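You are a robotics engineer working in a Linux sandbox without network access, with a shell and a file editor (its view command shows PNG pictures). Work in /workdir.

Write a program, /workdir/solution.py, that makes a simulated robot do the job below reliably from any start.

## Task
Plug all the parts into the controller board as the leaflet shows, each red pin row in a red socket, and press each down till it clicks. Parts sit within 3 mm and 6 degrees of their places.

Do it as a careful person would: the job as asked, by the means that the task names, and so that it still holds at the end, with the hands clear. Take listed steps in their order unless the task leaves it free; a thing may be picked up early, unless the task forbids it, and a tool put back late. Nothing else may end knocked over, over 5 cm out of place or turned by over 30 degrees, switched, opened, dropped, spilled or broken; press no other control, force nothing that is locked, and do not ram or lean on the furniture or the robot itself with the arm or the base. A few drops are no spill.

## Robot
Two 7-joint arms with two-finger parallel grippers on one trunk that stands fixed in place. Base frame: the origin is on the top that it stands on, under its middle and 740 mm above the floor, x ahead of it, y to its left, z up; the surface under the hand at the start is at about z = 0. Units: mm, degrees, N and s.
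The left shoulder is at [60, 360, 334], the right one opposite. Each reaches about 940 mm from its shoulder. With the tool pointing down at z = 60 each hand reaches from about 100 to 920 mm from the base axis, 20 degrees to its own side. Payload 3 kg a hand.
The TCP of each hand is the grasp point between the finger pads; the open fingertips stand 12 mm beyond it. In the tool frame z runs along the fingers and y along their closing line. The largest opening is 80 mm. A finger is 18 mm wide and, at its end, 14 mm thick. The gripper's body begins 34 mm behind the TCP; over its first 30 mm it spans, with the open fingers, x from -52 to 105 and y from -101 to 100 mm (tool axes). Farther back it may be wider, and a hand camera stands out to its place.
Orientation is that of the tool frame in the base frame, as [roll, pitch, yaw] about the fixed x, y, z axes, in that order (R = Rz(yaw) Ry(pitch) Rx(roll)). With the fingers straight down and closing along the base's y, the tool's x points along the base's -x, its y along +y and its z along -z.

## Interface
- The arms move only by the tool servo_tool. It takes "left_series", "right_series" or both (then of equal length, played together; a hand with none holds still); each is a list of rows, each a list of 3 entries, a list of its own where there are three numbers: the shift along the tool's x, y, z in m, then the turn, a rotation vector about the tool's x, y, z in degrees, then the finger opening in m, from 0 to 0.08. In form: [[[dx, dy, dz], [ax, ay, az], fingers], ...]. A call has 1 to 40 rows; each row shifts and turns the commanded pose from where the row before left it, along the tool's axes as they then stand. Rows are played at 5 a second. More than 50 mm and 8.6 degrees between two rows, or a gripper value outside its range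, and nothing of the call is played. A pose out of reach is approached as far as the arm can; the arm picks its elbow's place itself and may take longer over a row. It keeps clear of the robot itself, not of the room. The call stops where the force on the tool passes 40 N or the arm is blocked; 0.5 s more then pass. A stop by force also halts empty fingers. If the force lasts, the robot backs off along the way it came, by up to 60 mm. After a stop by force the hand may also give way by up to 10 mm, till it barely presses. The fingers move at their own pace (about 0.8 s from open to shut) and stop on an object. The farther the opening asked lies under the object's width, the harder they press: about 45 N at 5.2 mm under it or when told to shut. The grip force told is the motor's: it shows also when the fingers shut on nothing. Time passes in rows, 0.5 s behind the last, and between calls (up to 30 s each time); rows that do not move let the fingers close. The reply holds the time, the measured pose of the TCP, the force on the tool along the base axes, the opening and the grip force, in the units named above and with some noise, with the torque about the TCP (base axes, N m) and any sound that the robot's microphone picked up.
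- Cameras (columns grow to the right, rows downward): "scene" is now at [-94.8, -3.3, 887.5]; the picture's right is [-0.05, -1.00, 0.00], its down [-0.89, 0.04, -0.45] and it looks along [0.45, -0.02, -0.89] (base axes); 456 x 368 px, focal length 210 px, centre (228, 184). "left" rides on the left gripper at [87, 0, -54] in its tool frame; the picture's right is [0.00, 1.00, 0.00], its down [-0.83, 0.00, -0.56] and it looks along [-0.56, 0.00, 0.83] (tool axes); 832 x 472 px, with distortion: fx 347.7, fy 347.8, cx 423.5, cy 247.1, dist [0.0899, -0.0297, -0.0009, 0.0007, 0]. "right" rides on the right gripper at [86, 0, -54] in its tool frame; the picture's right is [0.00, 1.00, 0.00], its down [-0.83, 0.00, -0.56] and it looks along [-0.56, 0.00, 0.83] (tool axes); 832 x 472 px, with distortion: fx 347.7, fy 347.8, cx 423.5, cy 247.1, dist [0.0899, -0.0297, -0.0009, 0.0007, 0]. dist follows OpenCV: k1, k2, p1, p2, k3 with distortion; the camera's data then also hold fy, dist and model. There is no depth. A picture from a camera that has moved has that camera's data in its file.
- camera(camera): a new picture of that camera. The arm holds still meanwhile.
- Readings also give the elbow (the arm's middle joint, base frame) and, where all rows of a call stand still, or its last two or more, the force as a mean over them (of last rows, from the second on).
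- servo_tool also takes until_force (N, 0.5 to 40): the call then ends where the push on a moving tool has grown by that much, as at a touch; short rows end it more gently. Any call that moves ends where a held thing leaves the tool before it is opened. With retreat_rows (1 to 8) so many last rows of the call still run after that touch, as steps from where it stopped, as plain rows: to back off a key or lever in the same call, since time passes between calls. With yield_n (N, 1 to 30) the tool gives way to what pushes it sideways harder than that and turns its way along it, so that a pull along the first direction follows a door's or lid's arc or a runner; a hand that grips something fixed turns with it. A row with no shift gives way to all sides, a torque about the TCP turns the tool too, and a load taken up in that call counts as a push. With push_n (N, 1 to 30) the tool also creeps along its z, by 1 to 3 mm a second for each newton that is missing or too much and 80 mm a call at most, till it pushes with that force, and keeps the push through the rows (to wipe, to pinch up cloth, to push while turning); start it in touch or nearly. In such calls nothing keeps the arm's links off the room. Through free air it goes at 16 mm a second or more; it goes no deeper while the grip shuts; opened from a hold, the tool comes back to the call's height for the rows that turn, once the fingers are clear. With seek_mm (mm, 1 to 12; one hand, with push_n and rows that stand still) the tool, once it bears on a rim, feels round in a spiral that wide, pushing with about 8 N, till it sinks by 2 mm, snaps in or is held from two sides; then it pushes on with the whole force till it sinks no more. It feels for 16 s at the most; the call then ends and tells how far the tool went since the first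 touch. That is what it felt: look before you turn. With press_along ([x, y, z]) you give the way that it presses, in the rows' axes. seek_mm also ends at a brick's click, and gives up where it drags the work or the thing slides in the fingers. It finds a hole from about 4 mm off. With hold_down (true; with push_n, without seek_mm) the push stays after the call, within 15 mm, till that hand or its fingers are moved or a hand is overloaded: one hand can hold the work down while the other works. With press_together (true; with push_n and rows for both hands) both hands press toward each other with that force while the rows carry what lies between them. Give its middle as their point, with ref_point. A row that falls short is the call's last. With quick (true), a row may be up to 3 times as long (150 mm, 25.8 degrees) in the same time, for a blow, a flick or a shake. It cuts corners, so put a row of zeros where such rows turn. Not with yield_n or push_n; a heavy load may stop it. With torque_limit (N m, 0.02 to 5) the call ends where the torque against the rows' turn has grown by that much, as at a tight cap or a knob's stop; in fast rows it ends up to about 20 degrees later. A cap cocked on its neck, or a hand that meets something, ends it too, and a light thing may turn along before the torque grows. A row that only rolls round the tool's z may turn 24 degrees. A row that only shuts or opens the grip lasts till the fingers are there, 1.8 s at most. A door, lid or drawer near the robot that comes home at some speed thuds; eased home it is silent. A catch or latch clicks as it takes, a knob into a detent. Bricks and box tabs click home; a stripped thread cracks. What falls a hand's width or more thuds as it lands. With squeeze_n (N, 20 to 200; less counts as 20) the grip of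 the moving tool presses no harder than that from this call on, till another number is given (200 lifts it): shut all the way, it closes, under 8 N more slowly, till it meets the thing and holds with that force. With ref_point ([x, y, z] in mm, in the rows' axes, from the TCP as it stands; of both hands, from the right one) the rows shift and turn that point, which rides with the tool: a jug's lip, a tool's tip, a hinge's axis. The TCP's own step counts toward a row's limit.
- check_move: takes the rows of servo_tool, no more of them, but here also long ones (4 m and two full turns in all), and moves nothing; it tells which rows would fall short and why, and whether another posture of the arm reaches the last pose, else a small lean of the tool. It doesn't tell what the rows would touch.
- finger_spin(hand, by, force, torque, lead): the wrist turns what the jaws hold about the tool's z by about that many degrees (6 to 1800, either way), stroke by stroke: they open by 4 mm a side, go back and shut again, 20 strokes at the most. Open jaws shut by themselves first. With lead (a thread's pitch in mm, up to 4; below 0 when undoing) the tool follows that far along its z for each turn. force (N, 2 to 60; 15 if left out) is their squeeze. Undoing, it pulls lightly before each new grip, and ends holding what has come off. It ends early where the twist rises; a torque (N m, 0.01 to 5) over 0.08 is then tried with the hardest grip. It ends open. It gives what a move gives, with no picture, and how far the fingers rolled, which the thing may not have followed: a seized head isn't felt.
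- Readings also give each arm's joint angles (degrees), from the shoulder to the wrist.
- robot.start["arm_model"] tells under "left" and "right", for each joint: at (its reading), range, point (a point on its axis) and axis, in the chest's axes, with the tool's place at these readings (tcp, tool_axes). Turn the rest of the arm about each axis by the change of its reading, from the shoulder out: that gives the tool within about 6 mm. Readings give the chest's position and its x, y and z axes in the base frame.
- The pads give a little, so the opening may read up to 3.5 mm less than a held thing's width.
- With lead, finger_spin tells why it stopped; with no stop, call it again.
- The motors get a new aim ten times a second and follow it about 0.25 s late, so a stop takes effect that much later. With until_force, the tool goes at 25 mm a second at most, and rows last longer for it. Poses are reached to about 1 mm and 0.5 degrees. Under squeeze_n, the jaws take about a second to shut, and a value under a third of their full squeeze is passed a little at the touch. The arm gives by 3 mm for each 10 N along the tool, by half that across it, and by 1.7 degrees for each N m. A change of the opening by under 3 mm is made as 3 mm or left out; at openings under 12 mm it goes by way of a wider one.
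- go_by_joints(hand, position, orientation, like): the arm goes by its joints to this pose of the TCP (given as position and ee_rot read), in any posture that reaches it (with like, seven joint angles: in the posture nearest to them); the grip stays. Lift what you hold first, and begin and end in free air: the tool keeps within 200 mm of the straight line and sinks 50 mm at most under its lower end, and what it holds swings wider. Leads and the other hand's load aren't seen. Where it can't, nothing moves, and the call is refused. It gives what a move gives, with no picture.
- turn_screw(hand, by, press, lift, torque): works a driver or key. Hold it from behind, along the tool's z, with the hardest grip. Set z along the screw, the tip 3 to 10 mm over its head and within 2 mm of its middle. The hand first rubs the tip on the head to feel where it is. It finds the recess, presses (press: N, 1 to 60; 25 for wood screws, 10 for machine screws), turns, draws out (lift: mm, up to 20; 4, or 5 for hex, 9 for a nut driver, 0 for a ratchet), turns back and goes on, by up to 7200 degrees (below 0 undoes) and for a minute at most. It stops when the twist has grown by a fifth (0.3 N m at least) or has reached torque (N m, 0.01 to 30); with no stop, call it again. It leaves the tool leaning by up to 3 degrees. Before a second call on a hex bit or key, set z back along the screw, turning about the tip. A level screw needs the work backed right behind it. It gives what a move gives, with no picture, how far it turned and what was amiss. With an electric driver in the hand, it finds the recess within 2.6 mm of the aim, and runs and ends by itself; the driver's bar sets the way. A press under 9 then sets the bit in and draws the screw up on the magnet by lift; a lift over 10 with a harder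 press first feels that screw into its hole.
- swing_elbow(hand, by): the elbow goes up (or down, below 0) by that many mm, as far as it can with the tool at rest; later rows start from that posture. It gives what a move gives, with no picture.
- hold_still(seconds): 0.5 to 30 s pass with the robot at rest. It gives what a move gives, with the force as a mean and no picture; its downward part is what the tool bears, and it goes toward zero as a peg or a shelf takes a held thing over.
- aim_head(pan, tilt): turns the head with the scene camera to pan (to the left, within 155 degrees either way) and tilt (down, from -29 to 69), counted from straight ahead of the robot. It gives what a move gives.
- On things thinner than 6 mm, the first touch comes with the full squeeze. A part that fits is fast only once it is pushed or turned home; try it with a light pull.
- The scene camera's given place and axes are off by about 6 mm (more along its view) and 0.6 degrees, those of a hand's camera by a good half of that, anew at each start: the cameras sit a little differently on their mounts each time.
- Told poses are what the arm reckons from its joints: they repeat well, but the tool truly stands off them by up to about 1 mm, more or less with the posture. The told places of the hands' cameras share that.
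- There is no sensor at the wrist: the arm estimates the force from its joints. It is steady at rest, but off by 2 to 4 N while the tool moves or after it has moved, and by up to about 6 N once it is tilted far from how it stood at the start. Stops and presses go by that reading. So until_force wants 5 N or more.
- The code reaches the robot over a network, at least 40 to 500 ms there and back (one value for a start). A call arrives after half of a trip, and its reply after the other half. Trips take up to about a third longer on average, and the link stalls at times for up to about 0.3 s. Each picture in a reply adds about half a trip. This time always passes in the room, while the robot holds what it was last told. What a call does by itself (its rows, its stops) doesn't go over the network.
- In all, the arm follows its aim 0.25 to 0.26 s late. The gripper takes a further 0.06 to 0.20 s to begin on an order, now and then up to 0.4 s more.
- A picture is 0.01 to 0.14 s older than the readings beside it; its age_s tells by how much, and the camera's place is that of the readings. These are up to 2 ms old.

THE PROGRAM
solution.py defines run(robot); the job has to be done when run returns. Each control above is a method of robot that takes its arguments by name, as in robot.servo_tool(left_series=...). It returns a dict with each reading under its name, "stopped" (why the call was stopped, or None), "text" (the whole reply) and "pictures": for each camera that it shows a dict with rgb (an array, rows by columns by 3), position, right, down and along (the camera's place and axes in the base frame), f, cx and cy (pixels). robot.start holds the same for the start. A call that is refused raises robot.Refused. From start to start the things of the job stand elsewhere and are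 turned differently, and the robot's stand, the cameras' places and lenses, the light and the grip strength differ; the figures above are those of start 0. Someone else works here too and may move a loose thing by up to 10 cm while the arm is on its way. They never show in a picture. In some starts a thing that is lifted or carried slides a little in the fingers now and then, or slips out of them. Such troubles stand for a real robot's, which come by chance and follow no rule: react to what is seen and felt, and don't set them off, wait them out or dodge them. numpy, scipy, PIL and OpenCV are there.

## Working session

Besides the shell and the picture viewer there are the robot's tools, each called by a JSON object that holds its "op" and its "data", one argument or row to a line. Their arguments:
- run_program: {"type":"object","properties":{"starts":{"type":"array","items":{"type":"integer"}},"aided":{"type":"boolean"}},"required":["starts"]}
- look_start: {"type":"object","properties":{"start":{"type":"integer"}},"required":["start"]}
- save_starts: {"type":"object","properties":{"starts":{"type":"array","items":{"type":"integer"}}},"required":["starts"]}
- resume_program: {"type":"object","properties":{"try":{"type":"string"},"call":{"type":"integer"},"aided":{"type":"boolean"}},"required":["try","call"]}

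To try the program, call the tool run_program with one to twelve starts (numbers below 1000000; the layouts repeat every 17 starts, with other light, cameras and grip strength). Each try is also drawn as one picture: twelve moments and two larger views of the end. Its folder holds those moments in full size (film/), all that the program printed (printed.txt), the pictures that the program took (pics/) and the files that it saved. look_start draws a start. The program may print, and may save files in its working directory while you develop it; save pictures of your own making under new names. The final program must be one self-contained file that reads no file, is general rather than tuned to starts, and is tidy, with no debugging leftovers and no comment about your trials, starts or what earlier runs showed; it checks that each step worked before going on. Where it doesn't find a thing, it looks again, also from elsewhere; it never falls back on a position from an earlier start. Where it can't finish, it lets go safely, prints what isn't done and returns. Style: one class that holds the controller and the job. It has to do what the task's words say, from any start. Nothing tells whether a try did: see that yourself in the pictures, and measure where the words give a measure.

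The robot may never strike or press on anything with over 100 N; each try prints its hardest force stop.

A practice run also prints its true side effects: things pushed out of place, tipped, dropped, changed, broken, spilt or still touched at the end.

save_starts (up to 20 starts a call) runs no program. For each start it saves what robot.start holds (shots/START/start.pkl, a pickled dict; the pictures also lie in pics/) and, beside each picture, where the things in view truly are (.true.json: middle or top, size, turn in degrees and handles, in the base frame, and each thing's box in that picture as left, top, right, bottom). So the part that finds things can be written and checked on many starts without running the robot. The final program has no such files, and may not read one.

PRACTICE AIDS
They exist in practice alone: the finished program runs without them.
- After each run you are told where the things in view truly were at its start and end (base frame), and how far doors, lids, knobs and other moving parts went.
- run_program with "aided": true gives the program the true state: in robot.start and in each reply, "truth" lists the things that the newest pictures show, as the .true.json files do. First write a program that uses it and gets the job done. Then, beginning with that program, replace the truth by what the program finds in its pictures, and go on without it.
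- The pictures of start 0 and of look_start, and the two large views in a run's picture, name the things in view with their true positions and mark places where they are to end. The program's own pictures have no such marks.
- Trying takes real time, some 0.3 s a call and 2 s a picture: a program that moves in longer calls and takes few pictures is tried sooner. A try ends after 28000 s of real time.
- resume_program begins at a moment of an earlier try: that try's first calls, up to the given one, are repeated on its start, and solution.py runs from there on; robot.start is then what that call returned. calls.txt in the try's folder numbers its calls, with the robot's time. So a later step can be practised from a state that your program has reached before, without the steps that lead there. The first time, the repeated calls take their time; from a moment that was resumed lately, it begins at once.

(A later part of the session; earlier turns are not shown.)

View /workdir/runs/002_start1/pics/000_scene.png

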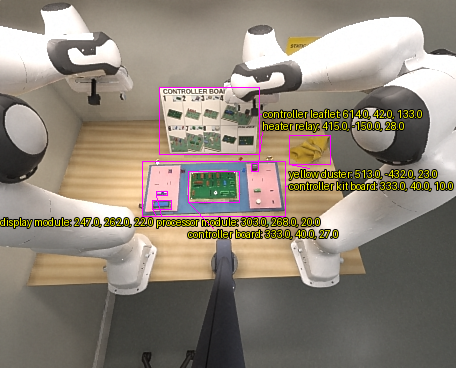

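```bash
cd /workdir; python3 -c "
import json,pickle
for s in range(17):
    t=json.load(open(f'shots/{s}/pics/000_scene.true.json'))
    d=pickle.load(open(f'shots/{s}/start.pkl','rb'))
    print('---',s,d['left_position'],d['right_position'],d['chest position'])
    for th in t['things']:
        print('  ',{k:v for k,v in th.items() if k not in ('box','corners','own_corners')})
"
python3 -c "
import pickle,cv2,numpy as np
ims=[]
for s in range(17):
    d=pickle.load(open(f'shots/{s}/start.pkl','rb'))
    im=d['pictures']['scene']['rgb'][70:250,120:340]
    ims.append(cv2.resize(im,None,fx=2,fy=2,interpolation=cv2.INTER_CUBIC))
ims+= [ims[0]*0]*3
g=np.vstack([np.hstack(ims[i*4:i*4+4]) for i in range(5)])
cv2.imwrite('pics/all.png',g[...,::-1])
"
```

```text
--- 0 [540.5, 330.4, 316.9] [647.8, -223.0, 296.0] [-0.2, 0.1, 334.0]
   {'name': 'stepper driver', 'centre': [492.0, 163.0, 7.0], 'size': [15.0, 20.0, 22.0], 'yaw': 45.0, 'tilt': 105, 'foot_top_z': [-3.0, 18.0]}
   {'name': 'processor module', 'centre': [303.0, 268.0, 20.0], 'size': [44.0, 18.0, 14.0], 'yaw': -90.0, 'tilt': 0, 'foot_top_z': [13.0, 27.0]}
   {'name': 'display module', 'centre': [247.0, 262.0, 22.0], 'size': [80.0, 36.0, 18.0], 'yaw': -90.0, 'tilt': 0, 'foot_top_z': [13.0, 30.0]}
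   {'name': 'heater relay', 'centre': [478.0, -93.0, 13.0], 'size': [26.0, 26.0, 32.0], 'yaw': -171.0, 'tilt': 90, 'foot_top_z': [0.0, 26.0]}
   {'name': 'long terminal plug', 'centre': [198.0, -121.0, 13.0], 'size': [30.0, 13.0, 20.0], 'yaw': -6.0, 'tilt': 90, 'foot_top_z': [0.0, 25.0]}
   {'name': 'controller leaflet', 'centre': [612.0, 46.0, 133.0], 'size': [420.0, 193.0, 265.0], 'yaw': -89.0, 'tilt': 0, 'foot_top_z': [0.0, 265.0]}
   {'name': 'yellow duster', 'centre': [513.0, -432.0, 23.0], 'top_z': 62.0, 'lies_open': 0.21}
--- 1 [559.4, 404.1, 322.3] [547.5, -118.6, 268.6] [-0.1, -0.1, 333.9]
   {'name': 'stepper driver', 'centre': [474.0, 311.0, 7.0], 'size': [15.0, 20.0, 22.0], 'yaw': -151.0, 'tilt': 105, 'foot_top_z': [-3.0, 18.0]}
   {'name': 'processor module', 'centre': [303.0, 268.0, 20.0], 'size': [44.0, 18.0, 14.0], 'yaw': -90.0, 'tilt': 0, 'foot_top_z': [13.0, 27.0]}
   {'name': 'card reader', 'centre': [475.0, -230.0, 11.0], 'size': [26.0, 24.0, 12.0], 'yaw': 95.0, 'tilt': 72, 'foot_top_z': [-3.0, 24.0]}
   {'name': 'display module', 'centre': [247.0, 262.0, 22.0], 'size': [80.0, 36.0, 18.0], 'yaw': -90.0, 'tilt': 0, 'foot_top_z': [13.0, 30.0]}
   {'name': 'heater relay', 'centre': [415.0, -150.0, 28.0], 'size': [26.0, 26.0, 32.0], 'yaw': -90.0, 'tilt': 0, 'foot_top_z': [12.0, 44.0]}
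   {'name': 'red fuse', 'centre': [484.0, -90.0, 2.0], 'size': [6.0, 19.0, 19.0], 'yaw': 44.0, 'tilt': 87, 'foot_top_z': [-1.0, 6.0]}
   {'name': 'controller leaflet', 'centre': [614.0, 42.0, 133.0], 'size': [420.0, 193.0, 265.0], 'yaw': -91.0, 'tilt': 0, 'foot_top_z': [0.0, 265.0]}
   {'name': 'controller board', 'centre': [333.0, 40.0, 27.0], 'size': [220.0, 148.0, 33.0], 'yaw': -90.0, 'tilt': 0, 'foot_top_z': [10.0, 43.0]}
   {'name': 'controller kit board', 'centre': [333.0, 40.0, 10.0], 'size': [610.0, 250.0, 19.0], 'yaw': -90.0, 'tilt': 0, 'foot_top_z': [0.0, 19.0]}
   {'name': 'yellow duster', 'centre': [513.0, -432.0, 23.0], 'top_z': 62.0, 'lies_open': 0.21}
--- 2 [607.7, 187.6, 309.3] [584.2, -295.8, 302.4] [-0.1, 0.2, 334.0]
   {'name': 'processor module', 'centre': [303.0, 168.0, 20.0], 'size': [44.0, 18.0, 14.0], 'yaw': -90.0, 'tilt': 0, 'foot_top_z': [13.0, 27.0]}
   {'name': 'display module', 'centre': [247.0, 162.0, 22.0], 'size': [80.0, 36.0, 18.0], 'yaw': -90.0, 'tilt': 0, 'foot_top_z': [13.0, 30.0]}
   {'name': 'heater relay', 'centre': [470.0, -203.0, 19.0], 'size': [26.0, 26.0, 32.0], 'yaw': 0.0, 'tilt': 68, 'foot_top_z': [-3.0, 40.0]}
   {'name': 'controller leaflet', 'centre': [619.0, -48.0, 133.0], 'size': [420.0, 193.0, 265.0], 'yaw': -90.0, 'tilt': 0, 'foot_top_z': [0.0, 265.0]}
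   {'name': 'yellow duster', 'centre': [513.0, -532.0, 23.0], 'top_z': 62.0, 'lies_open': 0.21}
   {'name': 'controller board', 'centre': [333.0, -60.0, 27.0], 'size': [220.0, 148.0, 33.0], 'yaw': -90.0, 'tilt': 0, 'foot_top_z': [10.0, 43.0]}
--- 3 [570.3, 265.3, 352.0] [481.9, -249.2, 287.3] [0.1, 0.0, 334.3]
   {'name': 'card reader', 'centre': [437.0, -380.0, 6.0], 'size': [26.0, 24.0, 12.0], 'yaw': -93.0, 'tilt': 0, 'foot_top_z': [0.0, 12.0]}
   {'name': 'display module', 'centre': [247.0, 162.0, 22.0], 'size': [80.0, 36.0, 18.0], 'yaw': -90.0, 'tilt': 0, 'foot_top_z': [13.0, 30.0]}
   {'name': 'heater relay', 'centre': [443.0, -197.0, 23.0], 'size': [26.0, 26.0, 32.0], 'yaw': -41.0, 'tilt': 90, 'foot_top_z': [10.0, 36.0]}
   {'name': 'controller leaflet', 'centre': [617.0, -64.0, 133.0], 'size': [420.0, 193.0, 265.0], 'yaw': -93.0, 'tilt': 0, 'foot_top_z': [0.0, 265.0]}
   {'name': 'controller board', 'centre': [333.0, -60.0, 27.0], 'size': [220.0, 148.0, 33.0], 'yaw': -90.0, 'tilt': 0, 'foot_top_z': [10.0, 43.0]}
   {'name': 'controller kit board', 'centre': [333.0, -60.0, 10.0], 'size': [610.0, 250.0, 19.0], 'yaw': -90.0, 'tilt': 0, 'foot_top_z': [0.0, 19.0]}
   {'name': 'yellow duster', 'centre': [513.0, -532.0, 23.0], 'top_z': 62.0, 'lies_open': 0.21}
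--- 4 [382.6, 445.8, 261.1] [639.4, -43.2, 313.7] [-0.2, -0.1, 334.0]
   {'name': 'stepper driver', 'centre': [460.0, 462.0, 9.0], 'size': [15.0, 20.0, 22.0], 'yaw': 89.0, 'tilt': 109, 'foot_top_z': [-4.0, 23.0]}
   {'name': 'stepper driver', 'centre': [449.0, 295.0, 17.0], 'size': [15.0, 20.0, 22.0], 'yaw': 89.0, 'tilt': 105, 'foot_top_z': [7.0, 28.0]}
   {'name': 'stepper driver', 'centre': [467.0, 403.0, 11.0], 'size': [15.0, 20.0, 22.0], 'yaw': 0.0, 'tilt': 134, 'foot_top_z': [-2.0, 24.0]}
   {'name': 'stepper driver', 'centre': [512.0, 153.0, 7.0], 'size': [15.0, 20.0, 22.0], 'yaw': 13.0, 'tilt': 105, 'foot_top_z': [-3.0, 18.0]}
   {'name': 'processor module', 'centre': [303.0, 368.0, 20.0], 'size': [44.0, 18.0, 14.0], 'yaw': -90.0, 'tilt': 0, 'foot_top_z': [13.0, 27.0]}
   {'name': 'display module', 'centre': [247.0, 362.0, 22.0], 'size': [80.0, 36.0, 18.0], 'yaw': -90.0, 'tilt': 0, 'foot_top_z': [13.0, 30.0]}
   {'name': 'heater relay', 'centre': [415.0, -50.0, 28.0], 'size': [26.0, 26.0, 32.0], 'yaw': -90.0, 'tilt': 0, 'foot_top_z': [12.0, 44.0]}
   {'name': 'controller leaflet', 'centre': [622.0, 160.0, 133.0], 'size': [420.0, 193.0, 265.0], 'yaw': -89.0, 'tilt': 0, 'foot_top_z': [0.0, 265.0]}
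   {'name': 'controller board', 'centre': [333.0, 140.0, 27.0], 'size': [220.0, 148.0, 33.0], 'yaw': -90.0, 'tilt': 0, 'foot_top_z': [10.0, 43.0]}
   {'name': 'controller kit board', 'centre': [333.0, 140.0, 10.0], 'size': [610.0, 250.0, 19.0], 'yaw': -90.0, 'tilt': 0, 'foot_top_z': [0.0, 19.0]}
   {'name': 'yellow duster', 'centre': [513.0, -332.0, 23.0], 'top_z': 62.0, 'lies_open': 0.21}
--- 5 [519.2, 425.7, 257.7] [528.7, -37.5, 291.0] [0.1, -0.2, 334.0]
   {'name': 'stepper driver', 'centre': [471.0, 39.0, 7.0], 'size': [15.0, 20.0, 22.0], 'yaw': 3.0, 'tilt': 105, 'foot_top_z': [-3.0, 18.0]}
   {'name': 'stepper driver', 'centre': [439.0, 378.0, 7.0], 'size': [15.0, 20.0, 22.0], 'yaw': 30.0, 'tilt': 105, 'foot_top_z': [-3.0, 18.0]}
   {'name': 'processor module', 'centre': [303.0, 268.0, 20.0], 'size': [44.0, 18.0, 14.0], 'yaw': -90.0, 'tilt': 0, 'foot_top_z': [13.0, 27.0]}
   {'name': 'card reader', 'centre': [415.0, -215.0, 19.0], 'size': [26.0, 24.0, 12.0], 'yaw': 0.0, 'tilt': 0, 'foot_top_z': [13.0, 25.0]}
   {'name': 'display module', 'centre': [247.0, 262.0, 22.0], 'size': [80.0, 36.0, 18.0], 'yaw': -90.0, 'tilt': 0, 'foot_top_z': [13.0, 30.0]}
   {'name': 'heater relay', 'centre': [487.0, -92.0, 13.0], 'size': [26.0, 26.0, 32.0], 'yaw': -30.0, 'tilt': 90, 'foot_top_z': [0.0, 26.0]}
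   {'name': 'long terminal plug', 'centre': [299.0, -153.0, 22.0], 'size': [30.0, 13.0, 20.0], 'yaw': -90.0, 'tilt': 0, 'foot_top_z': [12.0, 32.0]}
   {'name': 'controller leaflet', 'centre': [614.0, 36.0, 133.0], 'size': [420.0, 193.0, 265.0], 'yaw': -89.0, 'tilt': 0, 'foot_top_z': [0.0, 265.0]}
   {'name': 'controller board', 'centre': [333.0, 40.0, 27.0], 'size': [220.0, 148.0, 33.0], 'yaw': -90.0, 'tilt': 0, 'foot_top_z': [10.0, 43.0]}
   {'name': 'controller kit board', 'centre': [333.0, 40.0, 10.0], 'size': [610.0, 250.0, 19.0], 'yaw': -90.0, 'tilt': 0, 'foot_top_z': [0.0, 19.0]}
--- 6 [496.6, 331.2, 322.4] [634.1, -96.8, 322.9] [0.1, 0.1, 334.1]
   {'name': 'stepper driver', 'centre': [468.0, 124.0, 7.0], 'size': [15.0, 20.0, 22.0], 'yaw': -12.0, 'tilt': 105, 'foot_top_z': [-3.0, 18.0]}
   {'name': 'processor module', 'centre': [253.0, 218.0, 20.0], 'size': [44.0, 18.0, 14.0], 'yaw': -90.0, 'tilt': 0, 'foot_top_z': [13.0, 27.0]}
   {'name': 'display module', 'centre': [197.0, 212.0, 22.0], 'size': [80.0, 36.0, 18.0], 'yaw': -90.0, 'tilt': 0, 'foot_top_z': [13.0, 30.0]}
   {'name': 'heater relay', 'centre': [365.0, -200.0, 28.0], 'size': [26.0, 26.0, 32.0], 'yaw': -90.0, 'tilt': 0, 'foot_top_z': [12.0, 44.0]}
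   {'name': 'controller leaflet', 'centre': [581.0, -2.0, 133.0], 'size': [420.0, 193.0, 265.0], 'yaw': -90.0, 'tilt': 0, 'foot_top_z': [0.0, 265.0]}
--- 7 [580.5, 333.0, 316.8] [613.3, -146.5, 286.2] [-0.1, -0.1, 333.9]
   {'name': 'display module', 'centre': [247.0, 262.0, 22.0], 'size': [80.0, 36.0, 18.0], 'yaw': -90.0, 'tilt': 0, 'foot_top_z': [13.0, 30.0]}
   {'name': 'heater relay', 'centre': [415.0, -150.0, 28.0], 'size': [26.0, 26.0, 32.0], 'yaw': -90.0, 'tilt': 0, 'foot_top_z': [12.0, 44.0]}
   {'name': 'red fuse', 'centre': [490.0, 69.0, 2.0], 'size': [6.0, 19.0, 19.0], 'yaw': -141.0, 'tilt': 87, 'foot_top_z': [-1.0, 6.0]}
   {'name': 'controller leaflet', 'centre': [624.0, 34.0, 133.0], 'size': [420.0, 193.0, 265.0], 'yaw': -88.0, 'tilt': 0, 'foot_top_z': [0.0, 265.0]}
   {'name': 'yellow duster', 'centre': [513.0, -432.0, 23.0], 'top_z': 62.0, 'lies_open': 0.21}
   {'name': 'controller board', 'centre': [333.0, 40.0, 27.0], 'size': [220.0, 148.0, 33.0], 'yaw': -90.0, 'tilt': 0, 'foot_top_z': [10.0, 43.0]}
   {'name': 'controller kit board', 'centre': [333.0, 40.0, 10.0], 'size': [610.0, 250.0, 19.0], 'yaw': -90.0, 'tilt': 0, 'foot_top_z': [0.0, 19.0]}
--- 8 [461.0, 317.8, 292.0] [559.7, -138.5, 279.8] [0.1, 0.1, 334.1]
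   {'name': 'stepper driver', 'centre': [452.0, 6.0, 17.0], 'size': [15.0, 20.0, 22.0], 'yaw': 43.0, 'tilt': 105, 'foot_top_z': [7.0, 28.0]}
   {'name': 'processor module', 'centre': [286.0, 190.0, 21.0], 'size': [44.0, 18.0, 14.0], 'yaw': 180.0, 'tilt': 0, 'foot_top_z': [14.0, 28.0]}
   {'name': 'display module', 'centre': [207.0, 160.0, 16.0], 'size': [80.0, 36.0, 18.0], 'yaw': 123.0, 'tilt': 20, 'foot_top_z': [-3.0, 35.0]}
   {'name': 'heater relay', 'centre': [415.0, -200.0, 28.0], 'size': [26.0, 26.0, 32.0], 'yaw': -90.0, 'tilt': 0, 'foot_top_z': [12.0, 44.0]}
   {'name': 'long terminal plug', 'centre': [299.0, -203.0, 22.0], 'size': [30.0, 13.0, 20.0], 'yaw': -90.0, 'tilt': 0, 'foot_top_z': [12.0, 32.0]}
   {'name': 'controller leaflet', 'centre': [614.0, 3.0, 133.0], 'size': [420.0, 193.0, 265.0], 'yaw': -91.0, 'tilt': 0, 'foot_top_z': [0.0, 265.0]}
   {'name': 'controller board', 'centre': [333.0, -10.0, 27.0], 'size': [220.0, 148.0, 33.0], 'yaw': -90.0, 'tilt': 0, 'foot_top_z': [10.0, 43.0]}
   {'name': 'controller kit board', 'centre': [333.0, -10.0, 10.0], 'size': [610.0, 250.0, 19.0], 'yaw': -90.0, 'tilt': 0, 'foot_top_z': [0.0, 19.0]}
   {'name': 'yellow duster', 'centre': [513.0, -482.0, 23.0], 'top_z': 62.0, 'lies_open': 0.21}
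--- 9 [394.0, 568.2, 323.2] [566.4, 3.9, 326.2] [0.2, -0.0, 333.8]
   {'name': 'stepper driver', 'centre': [388.0, 476.0, 7.0], 'size': [15.0, 20.0, 22.0], 'yaw': 54.0, 'tilt': 105, 'foot_top_z': [-3.0, 18.0]}
   {'name': 'stepper driver', 'centre': [439.0, 261.0, 17.0], 'size': [15.0, 20.0, 22.0], 'yaw': 170.0, 'tilt': 105, 'foot_top_z': [7.0, 28.0]}
   {'name': 'stepper driver', 'centre': [353.0, 340.0, 24.0], 'size': [15.0, 20.0, 22.0], 'yaw': -90.0, 'tilt': 0, 'foot_top_z': [13.0, 35.0]}
   {'name': 'processor module', 'centre': [303.0, 368.0, 20.0], 'size': [44.0, 18.0, 14.0], 'yaw': -90.0, 'tilt': 0, 'foot_top_z': [13.0, 27.0]}
   {'name': 'display module', 'centre': [247.0, 362.0, 22.0], 'size': [80.0, 36.0, 18.0], 'yaw': -90.0, 'tilt': 0, 'foot_top_z': [13.0, 30.0]}
   {'name': 'heater relay', 'centre': [415.0, -50.0, 28.0], 'size': [26.0, 26.0, 32.0], 'yaw': -90.0, 'tilt': 0, 'foot_top_z': [12.0, 44.0]}
   {'name': 'red fuse', 'centre': [429.0, 156.0, 12.0], 'size': [6.0, 19.0, 19.0], 'yaw': 35.0, 'tilt': 87, 'foot_top_z': [9.0, 16.0]}
   {'name': 'blue fuse', 'centre': [480.0, 0.0, 2.0], 'size': [6.0, 19.0, 19.0], 'yaw': 29.0, 'tilt': 87, 'foot_top_z': [-1.0, 6.0]}
   {'name': 'controller leaflet', 'centre': [632.0, 134.0, 133.0], 'size': [420.0, 193.0, 265.0], 'yaw': -89.0, 'tilt': 0, 'foot_top_z': [0.0, 265.0]}
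   {'name': 'controller board', 'centre': [333.0, 140.0, 27.0], 'size': [220.0, 148.0, 33.0], 'yaw': -90.0, 'tilt': 0, 'foot_top_z': [10.0, 43.0]}
   {'name': 'controller kit board', 'centre': [333.0, 140.0, 10.0], 'size': [610.0, 250.0, 19.0], 'yaw': -90.0, 'tilt': 0, 'foot_top_z': [0.0, 19.0]}
--- 10 [494.2, 465.8, 354.7] [477.5, -84.5, 283.2] [0.1, 0.0, 333.9]
   {'name': 'stepper driver', 'centre': [422.0, 347.0, 11.0], 'size': [15.0, 20.0, 22.0], 'yaw': -176.0, 'tilt': 180, 'foot_top_z': [0.0, 22.0]}
   {'name': 'stepper driver', 'centre': [438.0, 183.0, 7.0], 'size': [15.0, 20.0, 22.0], 'yaw': -26.0, 'tilt': 105, 'foot_top_z': [-3.0, 18.0]}
   {'name': 'processor module', 'centre': [253.0, 268.0, 20.0], 'size': [44.0, 18.0, 14.0], 'yaw': -90.0, 'tilt': 0, 'foot_top_z': [13.0, 27.0]}
   {'name': 'card reader', 'centre': [387.0, -270.0, 11.0], 'size': [26.0, 24.0, 12.0], 'yaw': -88.0, 'tilt': 26, 'foot_top_z': [-1.0, 22.0]}
   {'name': 'display module', 'centre': [197.0, 262.0, 22.0], 'size': [80.0, 36.0, 18.0], 'yaw': -90.0, 'tilt': 0, 'foot_top_z': [13.0, 30.0]}
   {'name': 'heater relay', 'centre': [365.0, -150.0, 28.0], 'size': [26.0, 26.0, 32.0], 'yaw': -90.0, 'tilt': 0, 'foot_top_z': [12.0, 44.0]}
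   {'name': 'red fuse', 'centre': [418.0, 36.0, 2.0], 'size': [6.0, 19.0, 19.0], 'yaw': -180.0, 'tilt': 87, 'foot_top_z': [-1.0, 6.0]}
   {'name': 'long terminal plug', 'centre': [249.0, -153.0, 22.0], 'size': [30.0, 13.0, 20.0], 'yaw': -90.0, 'tilt': 0, 'foot_top_z': [12.0, 32.0]}
   {'name': 'controller leaflet', 'centre': [577.0, 29.0, 133.0], 'size': [420.0, 193.0, 265.0], 'yaw': -91.0, 'tilt': 0, 'foot_top_z': [0.0, 265.0]}
   {'name': 'controller board', 'centre': [283.0, 40.0, 27.0], 'size': [220.0, 148.0, 33.0], 'yaw': -90.0, 'tilt': 0, 'foot_top_z': [10.0, 43.0]}
   {'name': 'controller kit board', 'centre': [283.0, 40.0, 10.0], 'size': [610.0, 250.0, 19.0], 'yaw': -90.0, 'tilt': 0, 'foot_top_z': [0.0, 19.0]}
   {'name': 'yellow duster', 'centre': [463.0, -432.0, 23.0], 'top_z': 62.0, 'lies_open': 0.21}
--- 11 [491.9, 174.5, 350.1] [529.9, -177.0, 254.1] [-0.1, -0.1, 334.0]
   {'name': 'stepper driver', 'centre': [411.0, 140.0, 24.0], 'size': [15.0, 20.0, 22.0], 'yaw': -90.0, 'tilt': 0, 'foot_top_z': [13.0, 35.0]}
   {'name': 'stepper driver', 'centre': [449.0, 81.0, 17.0], 'size': [15.0, 20.0, 22.0], 'yaw': -87.0, 'tilt': 105, 'foot_top_z': [7.0, 28.0]}
   {'name': 'card reader', 'centre': [465.0, -350.0, 11.0], 'size': [26.0, 24.0, 12.0], 'yaw': 122.0, 'tilt': 26, 'foot_top_z': [-1.0, 22.0]}
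   {'name': 'display module', 'centre': [247.0, 162.0, 22.0], 'size': [80.0, 36.0, 18.0], 'yaw': -90.0, 'tilt': 0, 'foot_top_z': [13.0, 30.0]}
   {'name': 'heater relay', 'centre': [439.0, -198.0, 23.0], 'size': [26.0, 26.0, 32.0], 'yaw': -13.0, 'tilt': 90, 'foot_top_z': [10.0, 36.0]}
   {'name': 'blue fuse', 'centre': [489.0, -200.0, 2.0], 'size': [6.0, 19.0, 19.0], 'yaw': 146.0, 'tilt': 87, 'foot_top_z': [-1.0, 6.0]}
   {'name': 'controller leaflet', 'centre': [620.0, -55.0, 133.0], 'size': [420.0, 193.0, 265.0], 'yaw': -87.0, 'tilt': 0, 'foot_top_z': [0.0, 265.0]}
   {'name': 'controller board', 'centre': [333.0, -60.0, 27.0], 'size': [220.0, 148.0, 33.0], 'yaw': -90.0, 'tilt': 0, 'foot_top_z': [10.0, 43.0]}
   {'name': 'controller kit board', 'centre': [333.0, -60.0, 10.0], 'size': [610.0, 250.0, 19.0], 'yaw': -90.0, 'tilt': 0, 'foot_top_z': [0.0, 19.0]}
   {'name': 'yellow duster', 'centre': [513.0, -532.0, 23.0], 'top_z': 62.0, 'lies_open': 0.21}
--- 12 [455.8, 265.4, 298.5] [653.0, -83.0, 296.2] [0.1, 0.1, 334.0]
   {'name': 'stepper driver', 'centre': [453.0, 368.0, 9.0], 'size': [15.0, 20.0, 22.0], 'yaw': 59.0, 'tilt': 109, 'foot_top_z': [-4.0, 23.0]}
   {'name': 'stepper driver', 'centre': [411.0, 240.0, 24.0], 'size': [15.0, 20.0, 22.0], 'yaw': -90.0, 'tilt': 0, 'foot_top_z': [13.0, 35.0]}
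   {'name': 'stepper driver', 'centre': [468.0, 205.0, 11.0], 'size': [15.0, 20.0, 22.0], 'yaw': -173.0, 'tilt': 113, 'foot_top_z': [-5.0, 27.0]}
   {'name': 'display module', 'centre': [247.0, 262.0, 22.0], 'size': [80.0, 36.0, 18.0], 'yaw': -90.0, 'tilt': 0, 'foot_top_z': [13.0, 30.0]}
   {'name': 'heater relay', 'centre': [415.0, -150.0, 28.0], 'size': [26.0, 26.0, 32.0], 'yaw': -90.0, 'tilt': 0, 'foot_top_z': [12.0, 44.0]}
   {'name': 'red fuse', 'centre': [448.0, -89.0, 12.0], 'size': [6.0, 19.0, 19.0], 'yaw': -105.0, 'tilt': 87, 'foot_top_z': [9.0, 16.0]}
   {'name': 'controller leaflet', 'centre': [618.0, 50.0, 133.0], 'size': [420.0, 193.0, 265.0], 'yaw': -91.0, 'tilt': 0, 'foot_top_z': [0.0, 265.0]}
   {'name': 'controller board', 'centre': [333.0, 40.0, 27.0], 'size': [220.0, 148.0, 33.0], 'yaw': -90.0, 'tilt': 0, 'foot_top_z': [10.0, 43.0]}
   {'name': 'controller kit board', 'centre': [333.0, 40.0, 10.0], 'size': [610.0, 250.0, 19.0], 'yaw': -90.0, 'tilt': 0, 'foot_top_z': [0.0, 19.0]}
--- 13 [470.4, 366.6, 332.3] [515.7, -144.4, 299.3] [0.0, 0.0, 334.2]
   {'name': 'stepper driver', 'centre': [476.0, 190.0, 11.0], 'size': [15.0, 20.0, 22.0], 'yaw': 179.0, 'tilt': 180, 'foot_top_z': [0.0, 22.0]}
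   {'name': 'stepper driver', 'centre': [419.0, 352.0, 12.0], 'size': [15.0, 20.0, 22.0], 'yaw': 88.0, 'tilt': 62, 'foot_top_z': [-1.0, 24.0]}
   {'name': 'processor module', 'centre': [303.0, 268.0, 20.0], 'size': [44.0, 18.0, 14.0], 'yaw': -90.0, 'tilt': 0, 'foot_top_z': [13.0, 27.0]}
   {'name': 'card reader', 'centre': [415.0, -215.0, 19.0], 'size': [26.0, 24.0, 12.0], 'yaw': 0.0, 'tilt': 0, 'foot_top_z': [13.0, 25.0]}
   {'name': 'display module', 'centre': [211.0, 213.0, 17.0], 'size': [80.0, 36.0, 18.0], 'yaw': -56.0, 'tilt': 17, 'foot_top_z': [-3.0, 36.0]}
   {'name': 'heater relay', 'centre': [415.0, -150.0, 28.0], 'size': [26.0, 26.0, 32.0], 'yaw': -90.0, 'tilt': 0, 'foot_top_z': [12.0, 44.0]}
   {'name': 'red fuse', 'centre': [454.0, -119.0, 12.0], 'size': [6.0, 19.0, 19.0], 'yaw': -1.0, 'tilt': 90, 'foot_top_z': [9.0, 15.0]}
   {'name': 'controller leaflet', 'centre': [626.0, 21.0, 133.0], 'size': [420.0, 193.0, 265.0], 'yaw': -88.0, 'tilt': 0, 'foot_top_z': [0.0, 265.0]}
   {'name': 'controller board', 'centre': [333.0, 40.0, 27.0], 'size': [220.0, 148.0, 33.0], 'yaw': -90.0, 'tilt': 0, 'foot_top_z': [10.0, 43.0]}
   {'name': 'controller kit board', 'centre': [333.0, 40.0, 10.0], 'size': [610.0, 250.0, 19.0], 'yaw': -90.0, 'tilt': 0, 'foot_top_z': [0.0, 19.0]}
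   {'name': 'yellow duster', 'centre': [513.0, -432.0, 23.0], 'top_z': 62.0, 'lies_open': 0.21}
--- 14 [657.3, -7.6, 293.4] [423.7, -504.1, 357.6] [0.1, 0.2, 334.1]
   {'name': 'card reader', 'centre': [473.0, -473.0, 6.0], 'size': [26.0, 24.0, 12.0], 'yaw': 97.0, 'tilt': 0, 'foot_top_z': [0.0, 12.0]}
   {'name': 'heater relay', 'centre': [451.0, -299.0, 23.0], 'size': [26.0, 26.0, 32.0], 'yaw': 13.0, 'tilt': 90, 'foot_top_z': [10.0, 36.0]}
   {'name': 'red fuse', 'centre': [457.0, -181.0, 12.0], 'size': [6.0, 19.0, 19.0], 'yaw': 67.0, 'tilt': 87, 'foot_top_z': [9.0, 16.0]}
   {'name': 'blue fuse', 'centre': [386.0, -302.0, 12.0], 'size': [6.0, 19.0, 19.0], 'yaw': -154.0, 'tilt': 87, 'foot_top_z': [9.0, 16.0]}
   {'name': 'short terminal plug', 'centre': [381.0, -479.0, 7.0], 'size': [15.0, 13.0, 20.0], 'yaw': 120.0, 'tilt': 90, 'foot_top_z': [0.0, 13.0]}
   {'name': 'controller leaflet', 'centre': [621.0, -176.0, 133.0], 'size': [420.0, 193.0, 265.0], 'yaw': -89.0, 'tilt': 0, 'foot_top_z': [0.0, 265.0]}
   {'name': 'yellow duster', 'centre': [513.0, -632.0, 23.0], 'top_z': 62.0, 'lies_open': 0.21}
--- 15 [458.2, 321.8, 328.1] [507.9, -115.6, 265.2] [-0.0, -0.1, 334.0]
   {'name': 'stepper driver', 'centre': [450.0, 379.0, 7.0], 'size': [15.0, 20.0, 22.0], 'yaw': 123.0, 'tilt': 105, 'foot_top_z': [-3.0, 18.0]}
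   {'name': 'stepper driver', 'centre': [368.0, 182.0, 17.0], 'size': [15.0, 20.0, 22.0], 'yaw': 12.0, 'tilt': 105, 'foot_top_z': [7.0, 28.0]}
   {'name': 'stepper driver', 'centre': [437.0, 184.0, 17.0], 'size': [15.0, 20.0, 22.0], 'yaw': -3.0, 'tilt': 105, 'foot_top_z': [7.0, 28.0]}
   {'name': 'processor module', 'centre': [303.0, 268.0, 20.0], 'size': [44.0, 18.0, 14.0], 'yaw': -90.0, 'tilt': 0, 'foot_top_z': [13.0, 27.0]}
   {'name': 'card reader', 'centre': [459.0, -256.0, 11.0], 'size': [26.0, 24.0, 12.0], 'yaw': 134.0, 'tilt': 26, 'foot_top_z': [-1.0, 22.0]}
   {'name': 'display module', 'centre': [247.0, 262.0, 22.0], 'size': [80.0, 36.0, 18.0], 'yaw': -90.0, 'tilt': 0, 'foot_top_z': [13.0, 30.0]}
   {'name': 'heater relay', 'centre': [481.0, -101.0, 13.0], 'size': [26.0, 26.0, 32.0], 'yaw': 22.0, 'tilt': 90, 'foot_top_z': [0.0, 26.0]}
   {'name': 'blue fuse', 'centre': [414.0, -102.0, 12.0], 'size': [6.0, 19.0, 19.0], 'yaw': -151.0, 'tilt': 87, 'foot_top_z': [9.0, 16.0]}
   {'name': 'controller leaflet', 'centre': [628.0, 22.0, 133.0], 'size': [420.0, 193.0, 265.0], 'yaw': -89.0, 'tilt': 0, 'foot_top_z': [0.0, 265.0]}
   {'name': 'controller board', 'centre': [333.0, 40.0, 27.0], 'size': [220.0, 148.0, 33.0], 'yaw': -90.0, 'tilt': 0, 'foot_top_z': [10.0, 43.0]}
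   {'name': 'controller kit board', 'centre': [333.0, 40.0, 10.0], 'size': [610.0, 250.0, 19.0], 'yaw': -90.0, 'tilt': 0, 'foot_top_z': [0.0, 19.0]}
   {'name': 'yellow duster', 'centre': [513.0, -432.0, 23.0], 'top_z': 62.0, 'lies_open': 0.21}
--- 16 [454.1, 262.6, 307.7] [473.3, -107.3, 262.2] [0.1, 0.1, 334.3]
   {'name': 'stepper driver', 'centre': [411.0, 295.0, 24.0], 'size': [15.0, 20.0, 22.0], 'yaw': -90.0, 'tilt': 0, 'foot_top_z': [13.0, 35.0]}
   {'name': 'stepper driver', 'centre': [459.0, 198.0, 15.0], 'size': [15.0, 20.0, 22.0], 'yaw': 1.0, 'tilt': 90, 'foot_top_z': [7.0, 22.0]}
   {'name': 'processor module', 'centre': [303.0, 268.0, 20.0], 'size': [44.0, 18.0, 14.0], 'yaw': -90.0, 'tilt': 0, 'foot_top_z': [13.0, 27.0]}
   {'name': 'card reader', 'centre': [496.0, -234.0, 6.0], 'size': [26.0, 24.0, 12.0], 'yaw': -87.0, 'tilt': 180, 'foot_top_z': [0.0, 12.0]}
   {'name': 'display module', 'centre': [193.0, 219.0, 13.0], 'size': [80.0, 36.0, 18.0], 'yaw': -90.0, 'tilt': 44, 'foot_top_z': [-6.0, 31.0]}
   {'name': 'heater relay', 'centre': [415.0, -150.0, 28.0], 'size': [26.0, 26.0, 32.0], 'yaw': -90.0, 'tilt': 0, 'foot_top_z': [12.0, 44.0]}
   {'name': 'red fuse', 'centre': [423.0, -94.0, 12.0], 'size': [6.0, 19.0, 19.0], 'yaw': 116.0, 'tilt': 87, 'foot_top_z': [9.0, 16.0]}
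   {'name': 'blue fuse', 'centre': [485.0, -172.0, 2.0], 'size': [6.0, 19.0, 19.0], 'yaw': 77.0, 'tilt': 87, 'foot_top_z': [-1.0, 6.0]}
   {'name': 'controller leaflet', 'centre': [625.0, 28.0, 133.0], 'size': [420.0, 193.0, 265.0], 'yaw': -90.0, 'tilt': 0, 'foot_top_z': [0.0, 265.0]}
   {'name': 'controller board', 'centre': [333.0, 40.0, 27.0], 'size': [220.0, 148.0, 33.0], 'yaw': -90.0, 'tilt': 0, 'foot_top_z': [10.0, 43.0]}
   {'name': 'controller kit board', 'centre': [333.0, 40.0, 10.0], 'size': [610.0, 250.0, 19.0], 'yaw': -90.0, 'tilt': 0, 'foot_top_z': [0.0, 19.0]}
   {'name': 'yellow duster', 'centre': [513.0, -432.0, 23.0], 'top_z': 62.0, 'lies_open': 0.21}
```

View /workdir/pics/all.png

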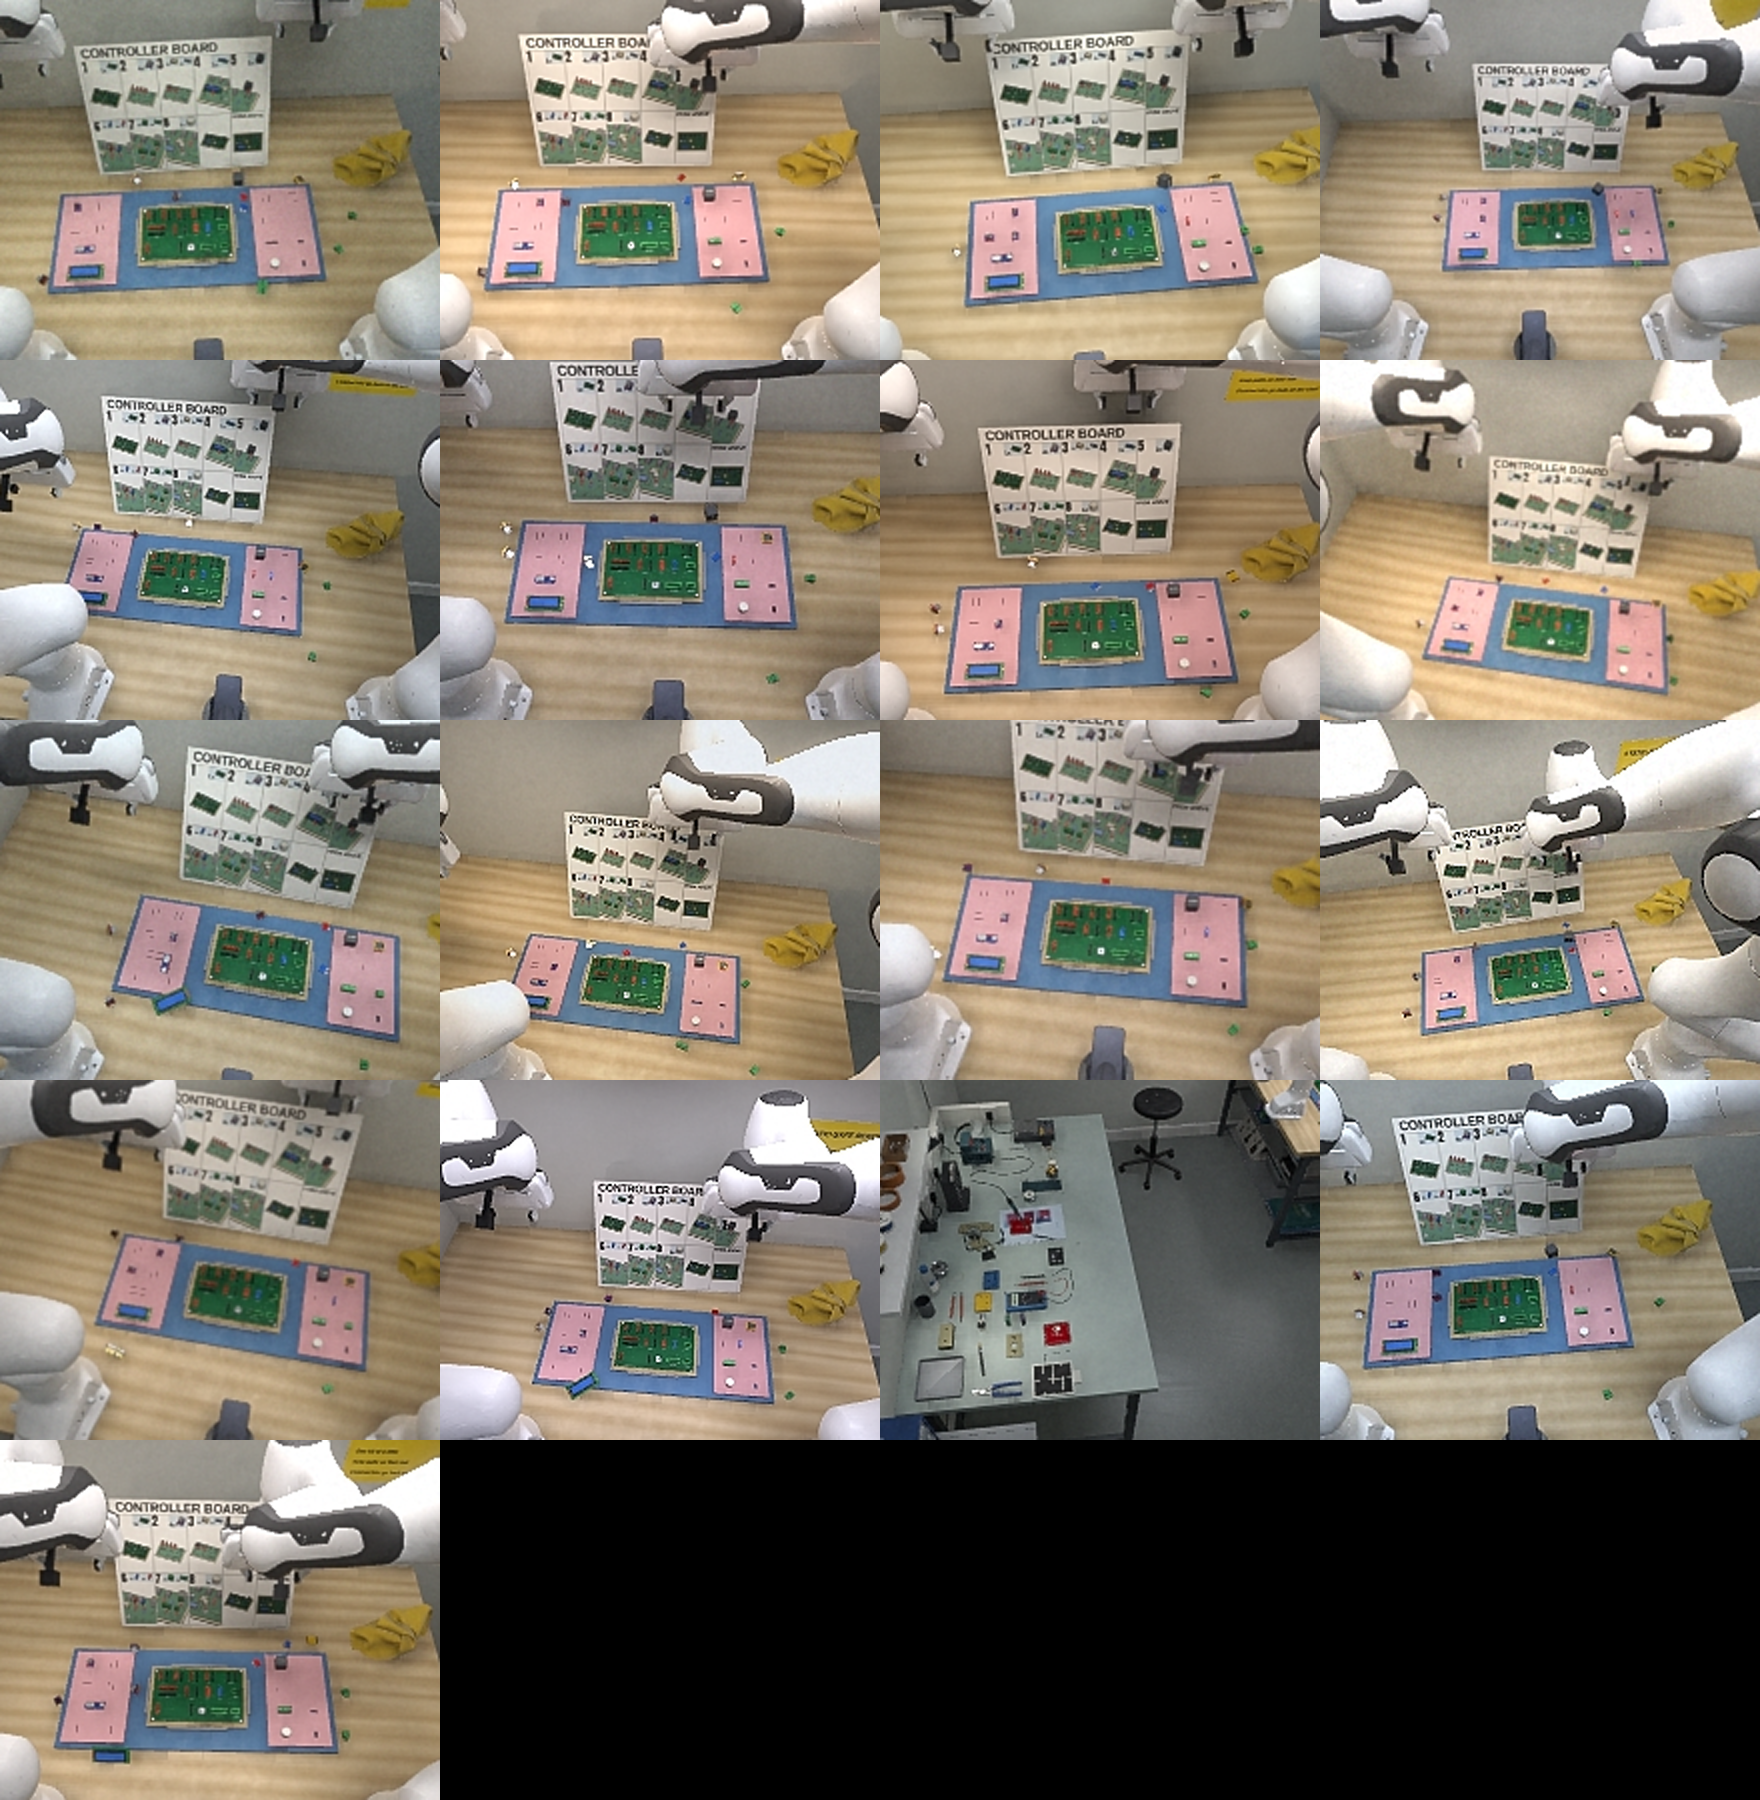

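```bash
cd /workdir; cat > base.py <<'EOF'
import numpy as np, pickle, json
from scipy.spatial.transform import Rotation as Rot
CAM_P=np.array([87.,0,-54]); CAM_R=np.array([[0,1,0],[-0.828,0,-0.5606],[-0.5606,0,0.828]]).T
DOWN=np.diag([-1.,1,-1])
def rz(a): return Rot.from_euler('z',a,degrees=True).as_matrix()
def ry(a): return Rot.from_euler('y',a,degrees=True).as_matrix()
def rx(a): return Rot.from_euler('x',a,degrees=True).as_matrix()
class B:
    def __init__(s,robot):
        s.r=robot; s.last=robot.start; s.log=[]
        s.grip={'left':80,'right':80}
    def pose(s,h):
        return np.array(s.last[h+'_position'],float),Rot.from_euler('xyz',s.last[h+'_ee_rot'],degrees=True).as_matrix()
    def rows(s,h,p,R,step=40,turn=8,start=None):
        p0,R0=start or s.pose(h)
        rv=Rot.from_matrix(R0.T@R).as_rotvec()
        n=int(max(1,np.ceil(np.linalg.norm(p-p0)/step),np.ceil(np.degrees(np.linalg.norm(rv))/turn)))
        out=[];Rk=R0
        for k in range(n):
            out.append([(Rk.T@(p-p0)/n/1000).tolist(),np.degrees(rv/n).tolist(),s.grip[h]/1000])
            Rk=Rk@Rot.from_rotvec(rv/n).as_matrix()
        return out
    def move(s,h,p,R,step=40,**kw):
        rows=s.rows(h,np.array(p,float),R,step)
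        for i in range(0,len(rows),40):
            s.last=s.r.servo_tool(**{h+'_series':rows[i:i+40]},**kw)
            if s.last['stopped']: print('STOP',s.last['stopped']); break
        q,Q=s.pose(h)
        print(h,'t',s.last['time'],'err',np.round(q-p,1),round(np.degrees(Rot.from_matrix(Q.T@R).magnitude()),2),s.last[h+'_joint angles'],s.last[h+'_force'],list(s.last['pictures']))
    def look(s,h,target,dist,yaw=0,tilt=0):
        # camera looks at the target; tilt 0 = straight down, >0 forwards
        Rc=rz(yaw)@ry(-tilt)@np.array([[0,1,0],[1,0,0],[0,0,-1.]]).T
        R=Rc@CAM_R.T; c=np.array(target,float)-Rc[:,2]*dist
        s.move(h,c-R@CAM_P,R)
        return s.pic(h)
    def pic(s,h):
        r=s.r.camera(camera=h); s.last=r; s.log.append(r); return r['pictures'][h]
EOF
cat > e1.py <<'EOF'
def run(robot):
    b=B(robot)
    print(robot.start.get('truth'))
    b.move('right',[400,-300,330],DOWN)
    b.move('left',[400,330,330],DOWN)
    print(b.last['text'])
    b.look('left',[560,46,130],300,0,60)
    for y in (170,46,-70):
        b.look('left',[585,y,180],170,0,60)
        b.look('left',[545,y,75],160,0,55)
    b.look('left',[333,40,20],260,0,0)
    b.look('left',[333,40,20],170,0,0)
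    b.look('left',[333,90,20],130,0,20)
    b.look('left',[333,-10,20],130,0,20)
    b.look('left',[333,260,20],230,0,0)
    b.move('left',[400,330,330],DOWN)
    b.look('right',[333,-180,20],230,0,0)
    print(b.last.get('truth'))
    print(b.last['text'])
    pickle.dump(b.log,open('log.pkl','wb'))
EOF
cat base.py e1.py > solution.py
```

```text
(no output)
```

{"op": "run_program", "data": {
  "starts": [0],
  "aided": true
}}

```text
start 0: the program crashed; ended at 6 s after 4 calls; force stops 0; side effects: none; picture: runs/003_start0/film.png
truly, at the start (base frame, mm): stepper driver middle [492.0, 163.0, 7.0], turned 45.0 degrees; processor module middle [303.0, 268.0, 20.0], turned -90.0 degrees; display module middle [247.0, 262.0, 22.0], turned -90.0 degrees; heater relay middle [478.0, -93.0, 13.0], turned -171.0 degrees; long terminal plug middle [198.0, -121.0, 13.0], turned -6.0 degrees; controller leaflet middle [612.0, 46.0, 133.0], turned -89.0 degrees; yellow duster middle [513.0, -432.0, 23.0], its own corners [[556.0, -410.0, 1.0], [473.0, -333.0, 1.0], [529.0, -382.0, 31.0], [515.0, -518.0, 1.0]], 21% lying open
truly, at the end (base frame, mm): stepper driver middle [411.0, 295.0, 24.0], turned -90.0 degrees; stepper driver middle [492.0, 163.0, 7.0], turned 45.0 degrees; stepper driver middle [434.0, 61.0, 17.0], turned -82.0 degrees; processor module middle [303.0, 268.0, 20.0], turned -90.0 degrees; card reader middle [467.0, -239.0, 11.0], turned 115.0 degrees; display module middle [247.0, 262.0, 22.0], turned -90.0 degrees; heater relay middle [478.0, -93.0, 13.0], turned -171.0 degrees; red fuse middle [425.0, -102.0, 12.0], turned -87.0 degrees; blue fuse middle [395.0, -95.0, 12.0], turned 157.0 degrees; long terminal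 plug middle [198.0, -121.0, 13.0], turned -6.0 degrees; short terminal plug middle [365.0, -353.0, 7.0], turned 165.0 degrees; controller board middle [333.0, 40.0, 27.0], turned -90.0 degrees; controller kit board middle [333.0, 40.0, 10.0], turned -90.0 degrees; controller leaflet middle [612.0, 46.0, 133.0], turned -89.0 degrees; yellow duster middle [513.0, -432.0, 23.0], its own corners [[556.0, -410.0, 1.0], [473.0, -333.0, 1.0], [529.0, -382.0, 31.0], [515.0, -518.0, 1.0]], 21% lying open
'name': 'long terminal plug', 'centre': [198.0, -121.0, 13.0], 'size': [30.0, 13.0, 20.0], 'yaw': -6.0, 'tilt': 90, 'foot_top_z': [0.0, 25.0]}, {'name': 'controller leaflet', 'centre': [612.0, 46.0, 133.0], 'size': [420.0, 193.0, 265.0], 'yaw': -89.0, 'tilt': 0, 'foot_top_z': [0.0, 265.0]}, {'name': 'yellow duster', 'centre': [513.0, -432.0, 23.0], 'corners': [[450.0, -371.0, 2.0], [526.0, -525.0, 6.0], [570.0, -520.0, 35.0], [515.0, -330.0, 12.0]], 'top_z': 62.0, 'own_corners': [[556.0, -410.0, 1.0], [473.0, -333.0, 1.0], [529.0, -382.0, 31.0], [515.0, -518.0, 1.0]], 'lies_open': 0.21}]
right t 2.1 err [-0.6  0.2  0.5] 0.14 [6.6, -36.9, 3.2, 153.6, 2.2, 63.2, 8.2] [0.9, -0.3, -0.7] []
left t 3.5 err [-0.2 -0.1 -0.2] 0.24 [2.5, -37.7, 2.4, 154.3, 1.5, 63.3, 3.7] [2.0, 0.9, -0.4] []
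time: 3.5
left_position: [399.8, 329.9, 329.8]
left_ee_rot: [179.9, 0.2, 179.9]
left_force: [2.0, 0.9, -0.4]
left_torque: [0.12, 0.19, -0.02]
left_width: 79.9
left_grasp_force: 0.1
left_joint angles: [2.5, -37.7, 2.4, 154.3, 1.5, 63.3, 3.7]
left_elbow: [-68.1, 362.1, 634.0]
right_position: [400.1, -299.6, 330.3]
right_ee_rot: [180.0, -0.1, -180.0]
right_force: [0.7, 0.7, 0.1]
right_torque: [0.12, 0.16, -0.1]
right_width: 79.9
right_grasp_force: 0.1
right_joint angles: [6.6, -36.7, 3.2, 153.4, 2.2, 63.3, 8.2]
right_elbow: [-62.0, -370.2, 637.1]
left joints allow a turn about the tool's z of: [270.0, -170.0]
chest position: [-0.2, 0.1, 334.0]
chest axes: [[1.0, 0.0, 0.0], [0.0, 1.0, 0.0], [0.0, 0.0, 1.0]]
head pan, tilt: [-2.8, 63.4]
left t 5.7 err [ 0.8 -0.3  1.4] 0.58 [-0.3, -22.5, 47.5, 152.1, -5.3, 26.1, 52.1] [0.3, 2.5, 0.7] []
Traceback (most recent call last):
  File "solution.py", line 46, in run
    b.look('left',[585,y,180],170,0,60)
    ~~~~~~^^^^^^^^^^^^^^^^^^^^^^^^^^^^^
  File "solution.py", line 34, in look
    s.move(h,c-R@CAM_P,R)
    ~~~~~~^^^^^^^^^^^^^^^
  File "solution.py", line 24, in move
    rows=s.rows(h,np.array(p,float),R,step)
  File "solution.py", line 15, in rows
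    p0,R0=start or s.pose(h)
                   ~~~~~~^^^
  File "solution.py", line 13, in pose
    return np.array(s.last[h+'_position'],float),Rot.from_euler('xyz',s.last[h+'_ee_rot'],degrees=True).as_matrix()
                    ~~~~~~^^^^^^^^^^^^^^^
KeyError: 'left_position'
```

```bash
cd /workdir; sed -i "s/r=s.r.camera(camera=h); s.last=r; s.log.append(r)/r=s.r.camera(camera=h); s.log.append({**s.last,**r})/" base.py; sed -i "/robot.start.get/d; s/print(b.last.get('truth'))/print(b.log[-1].get('truth'))/; /print(b.last\['text'\])/d" e1.py; cat base.py e1.py > solution.py
```

```text
(no output)
```

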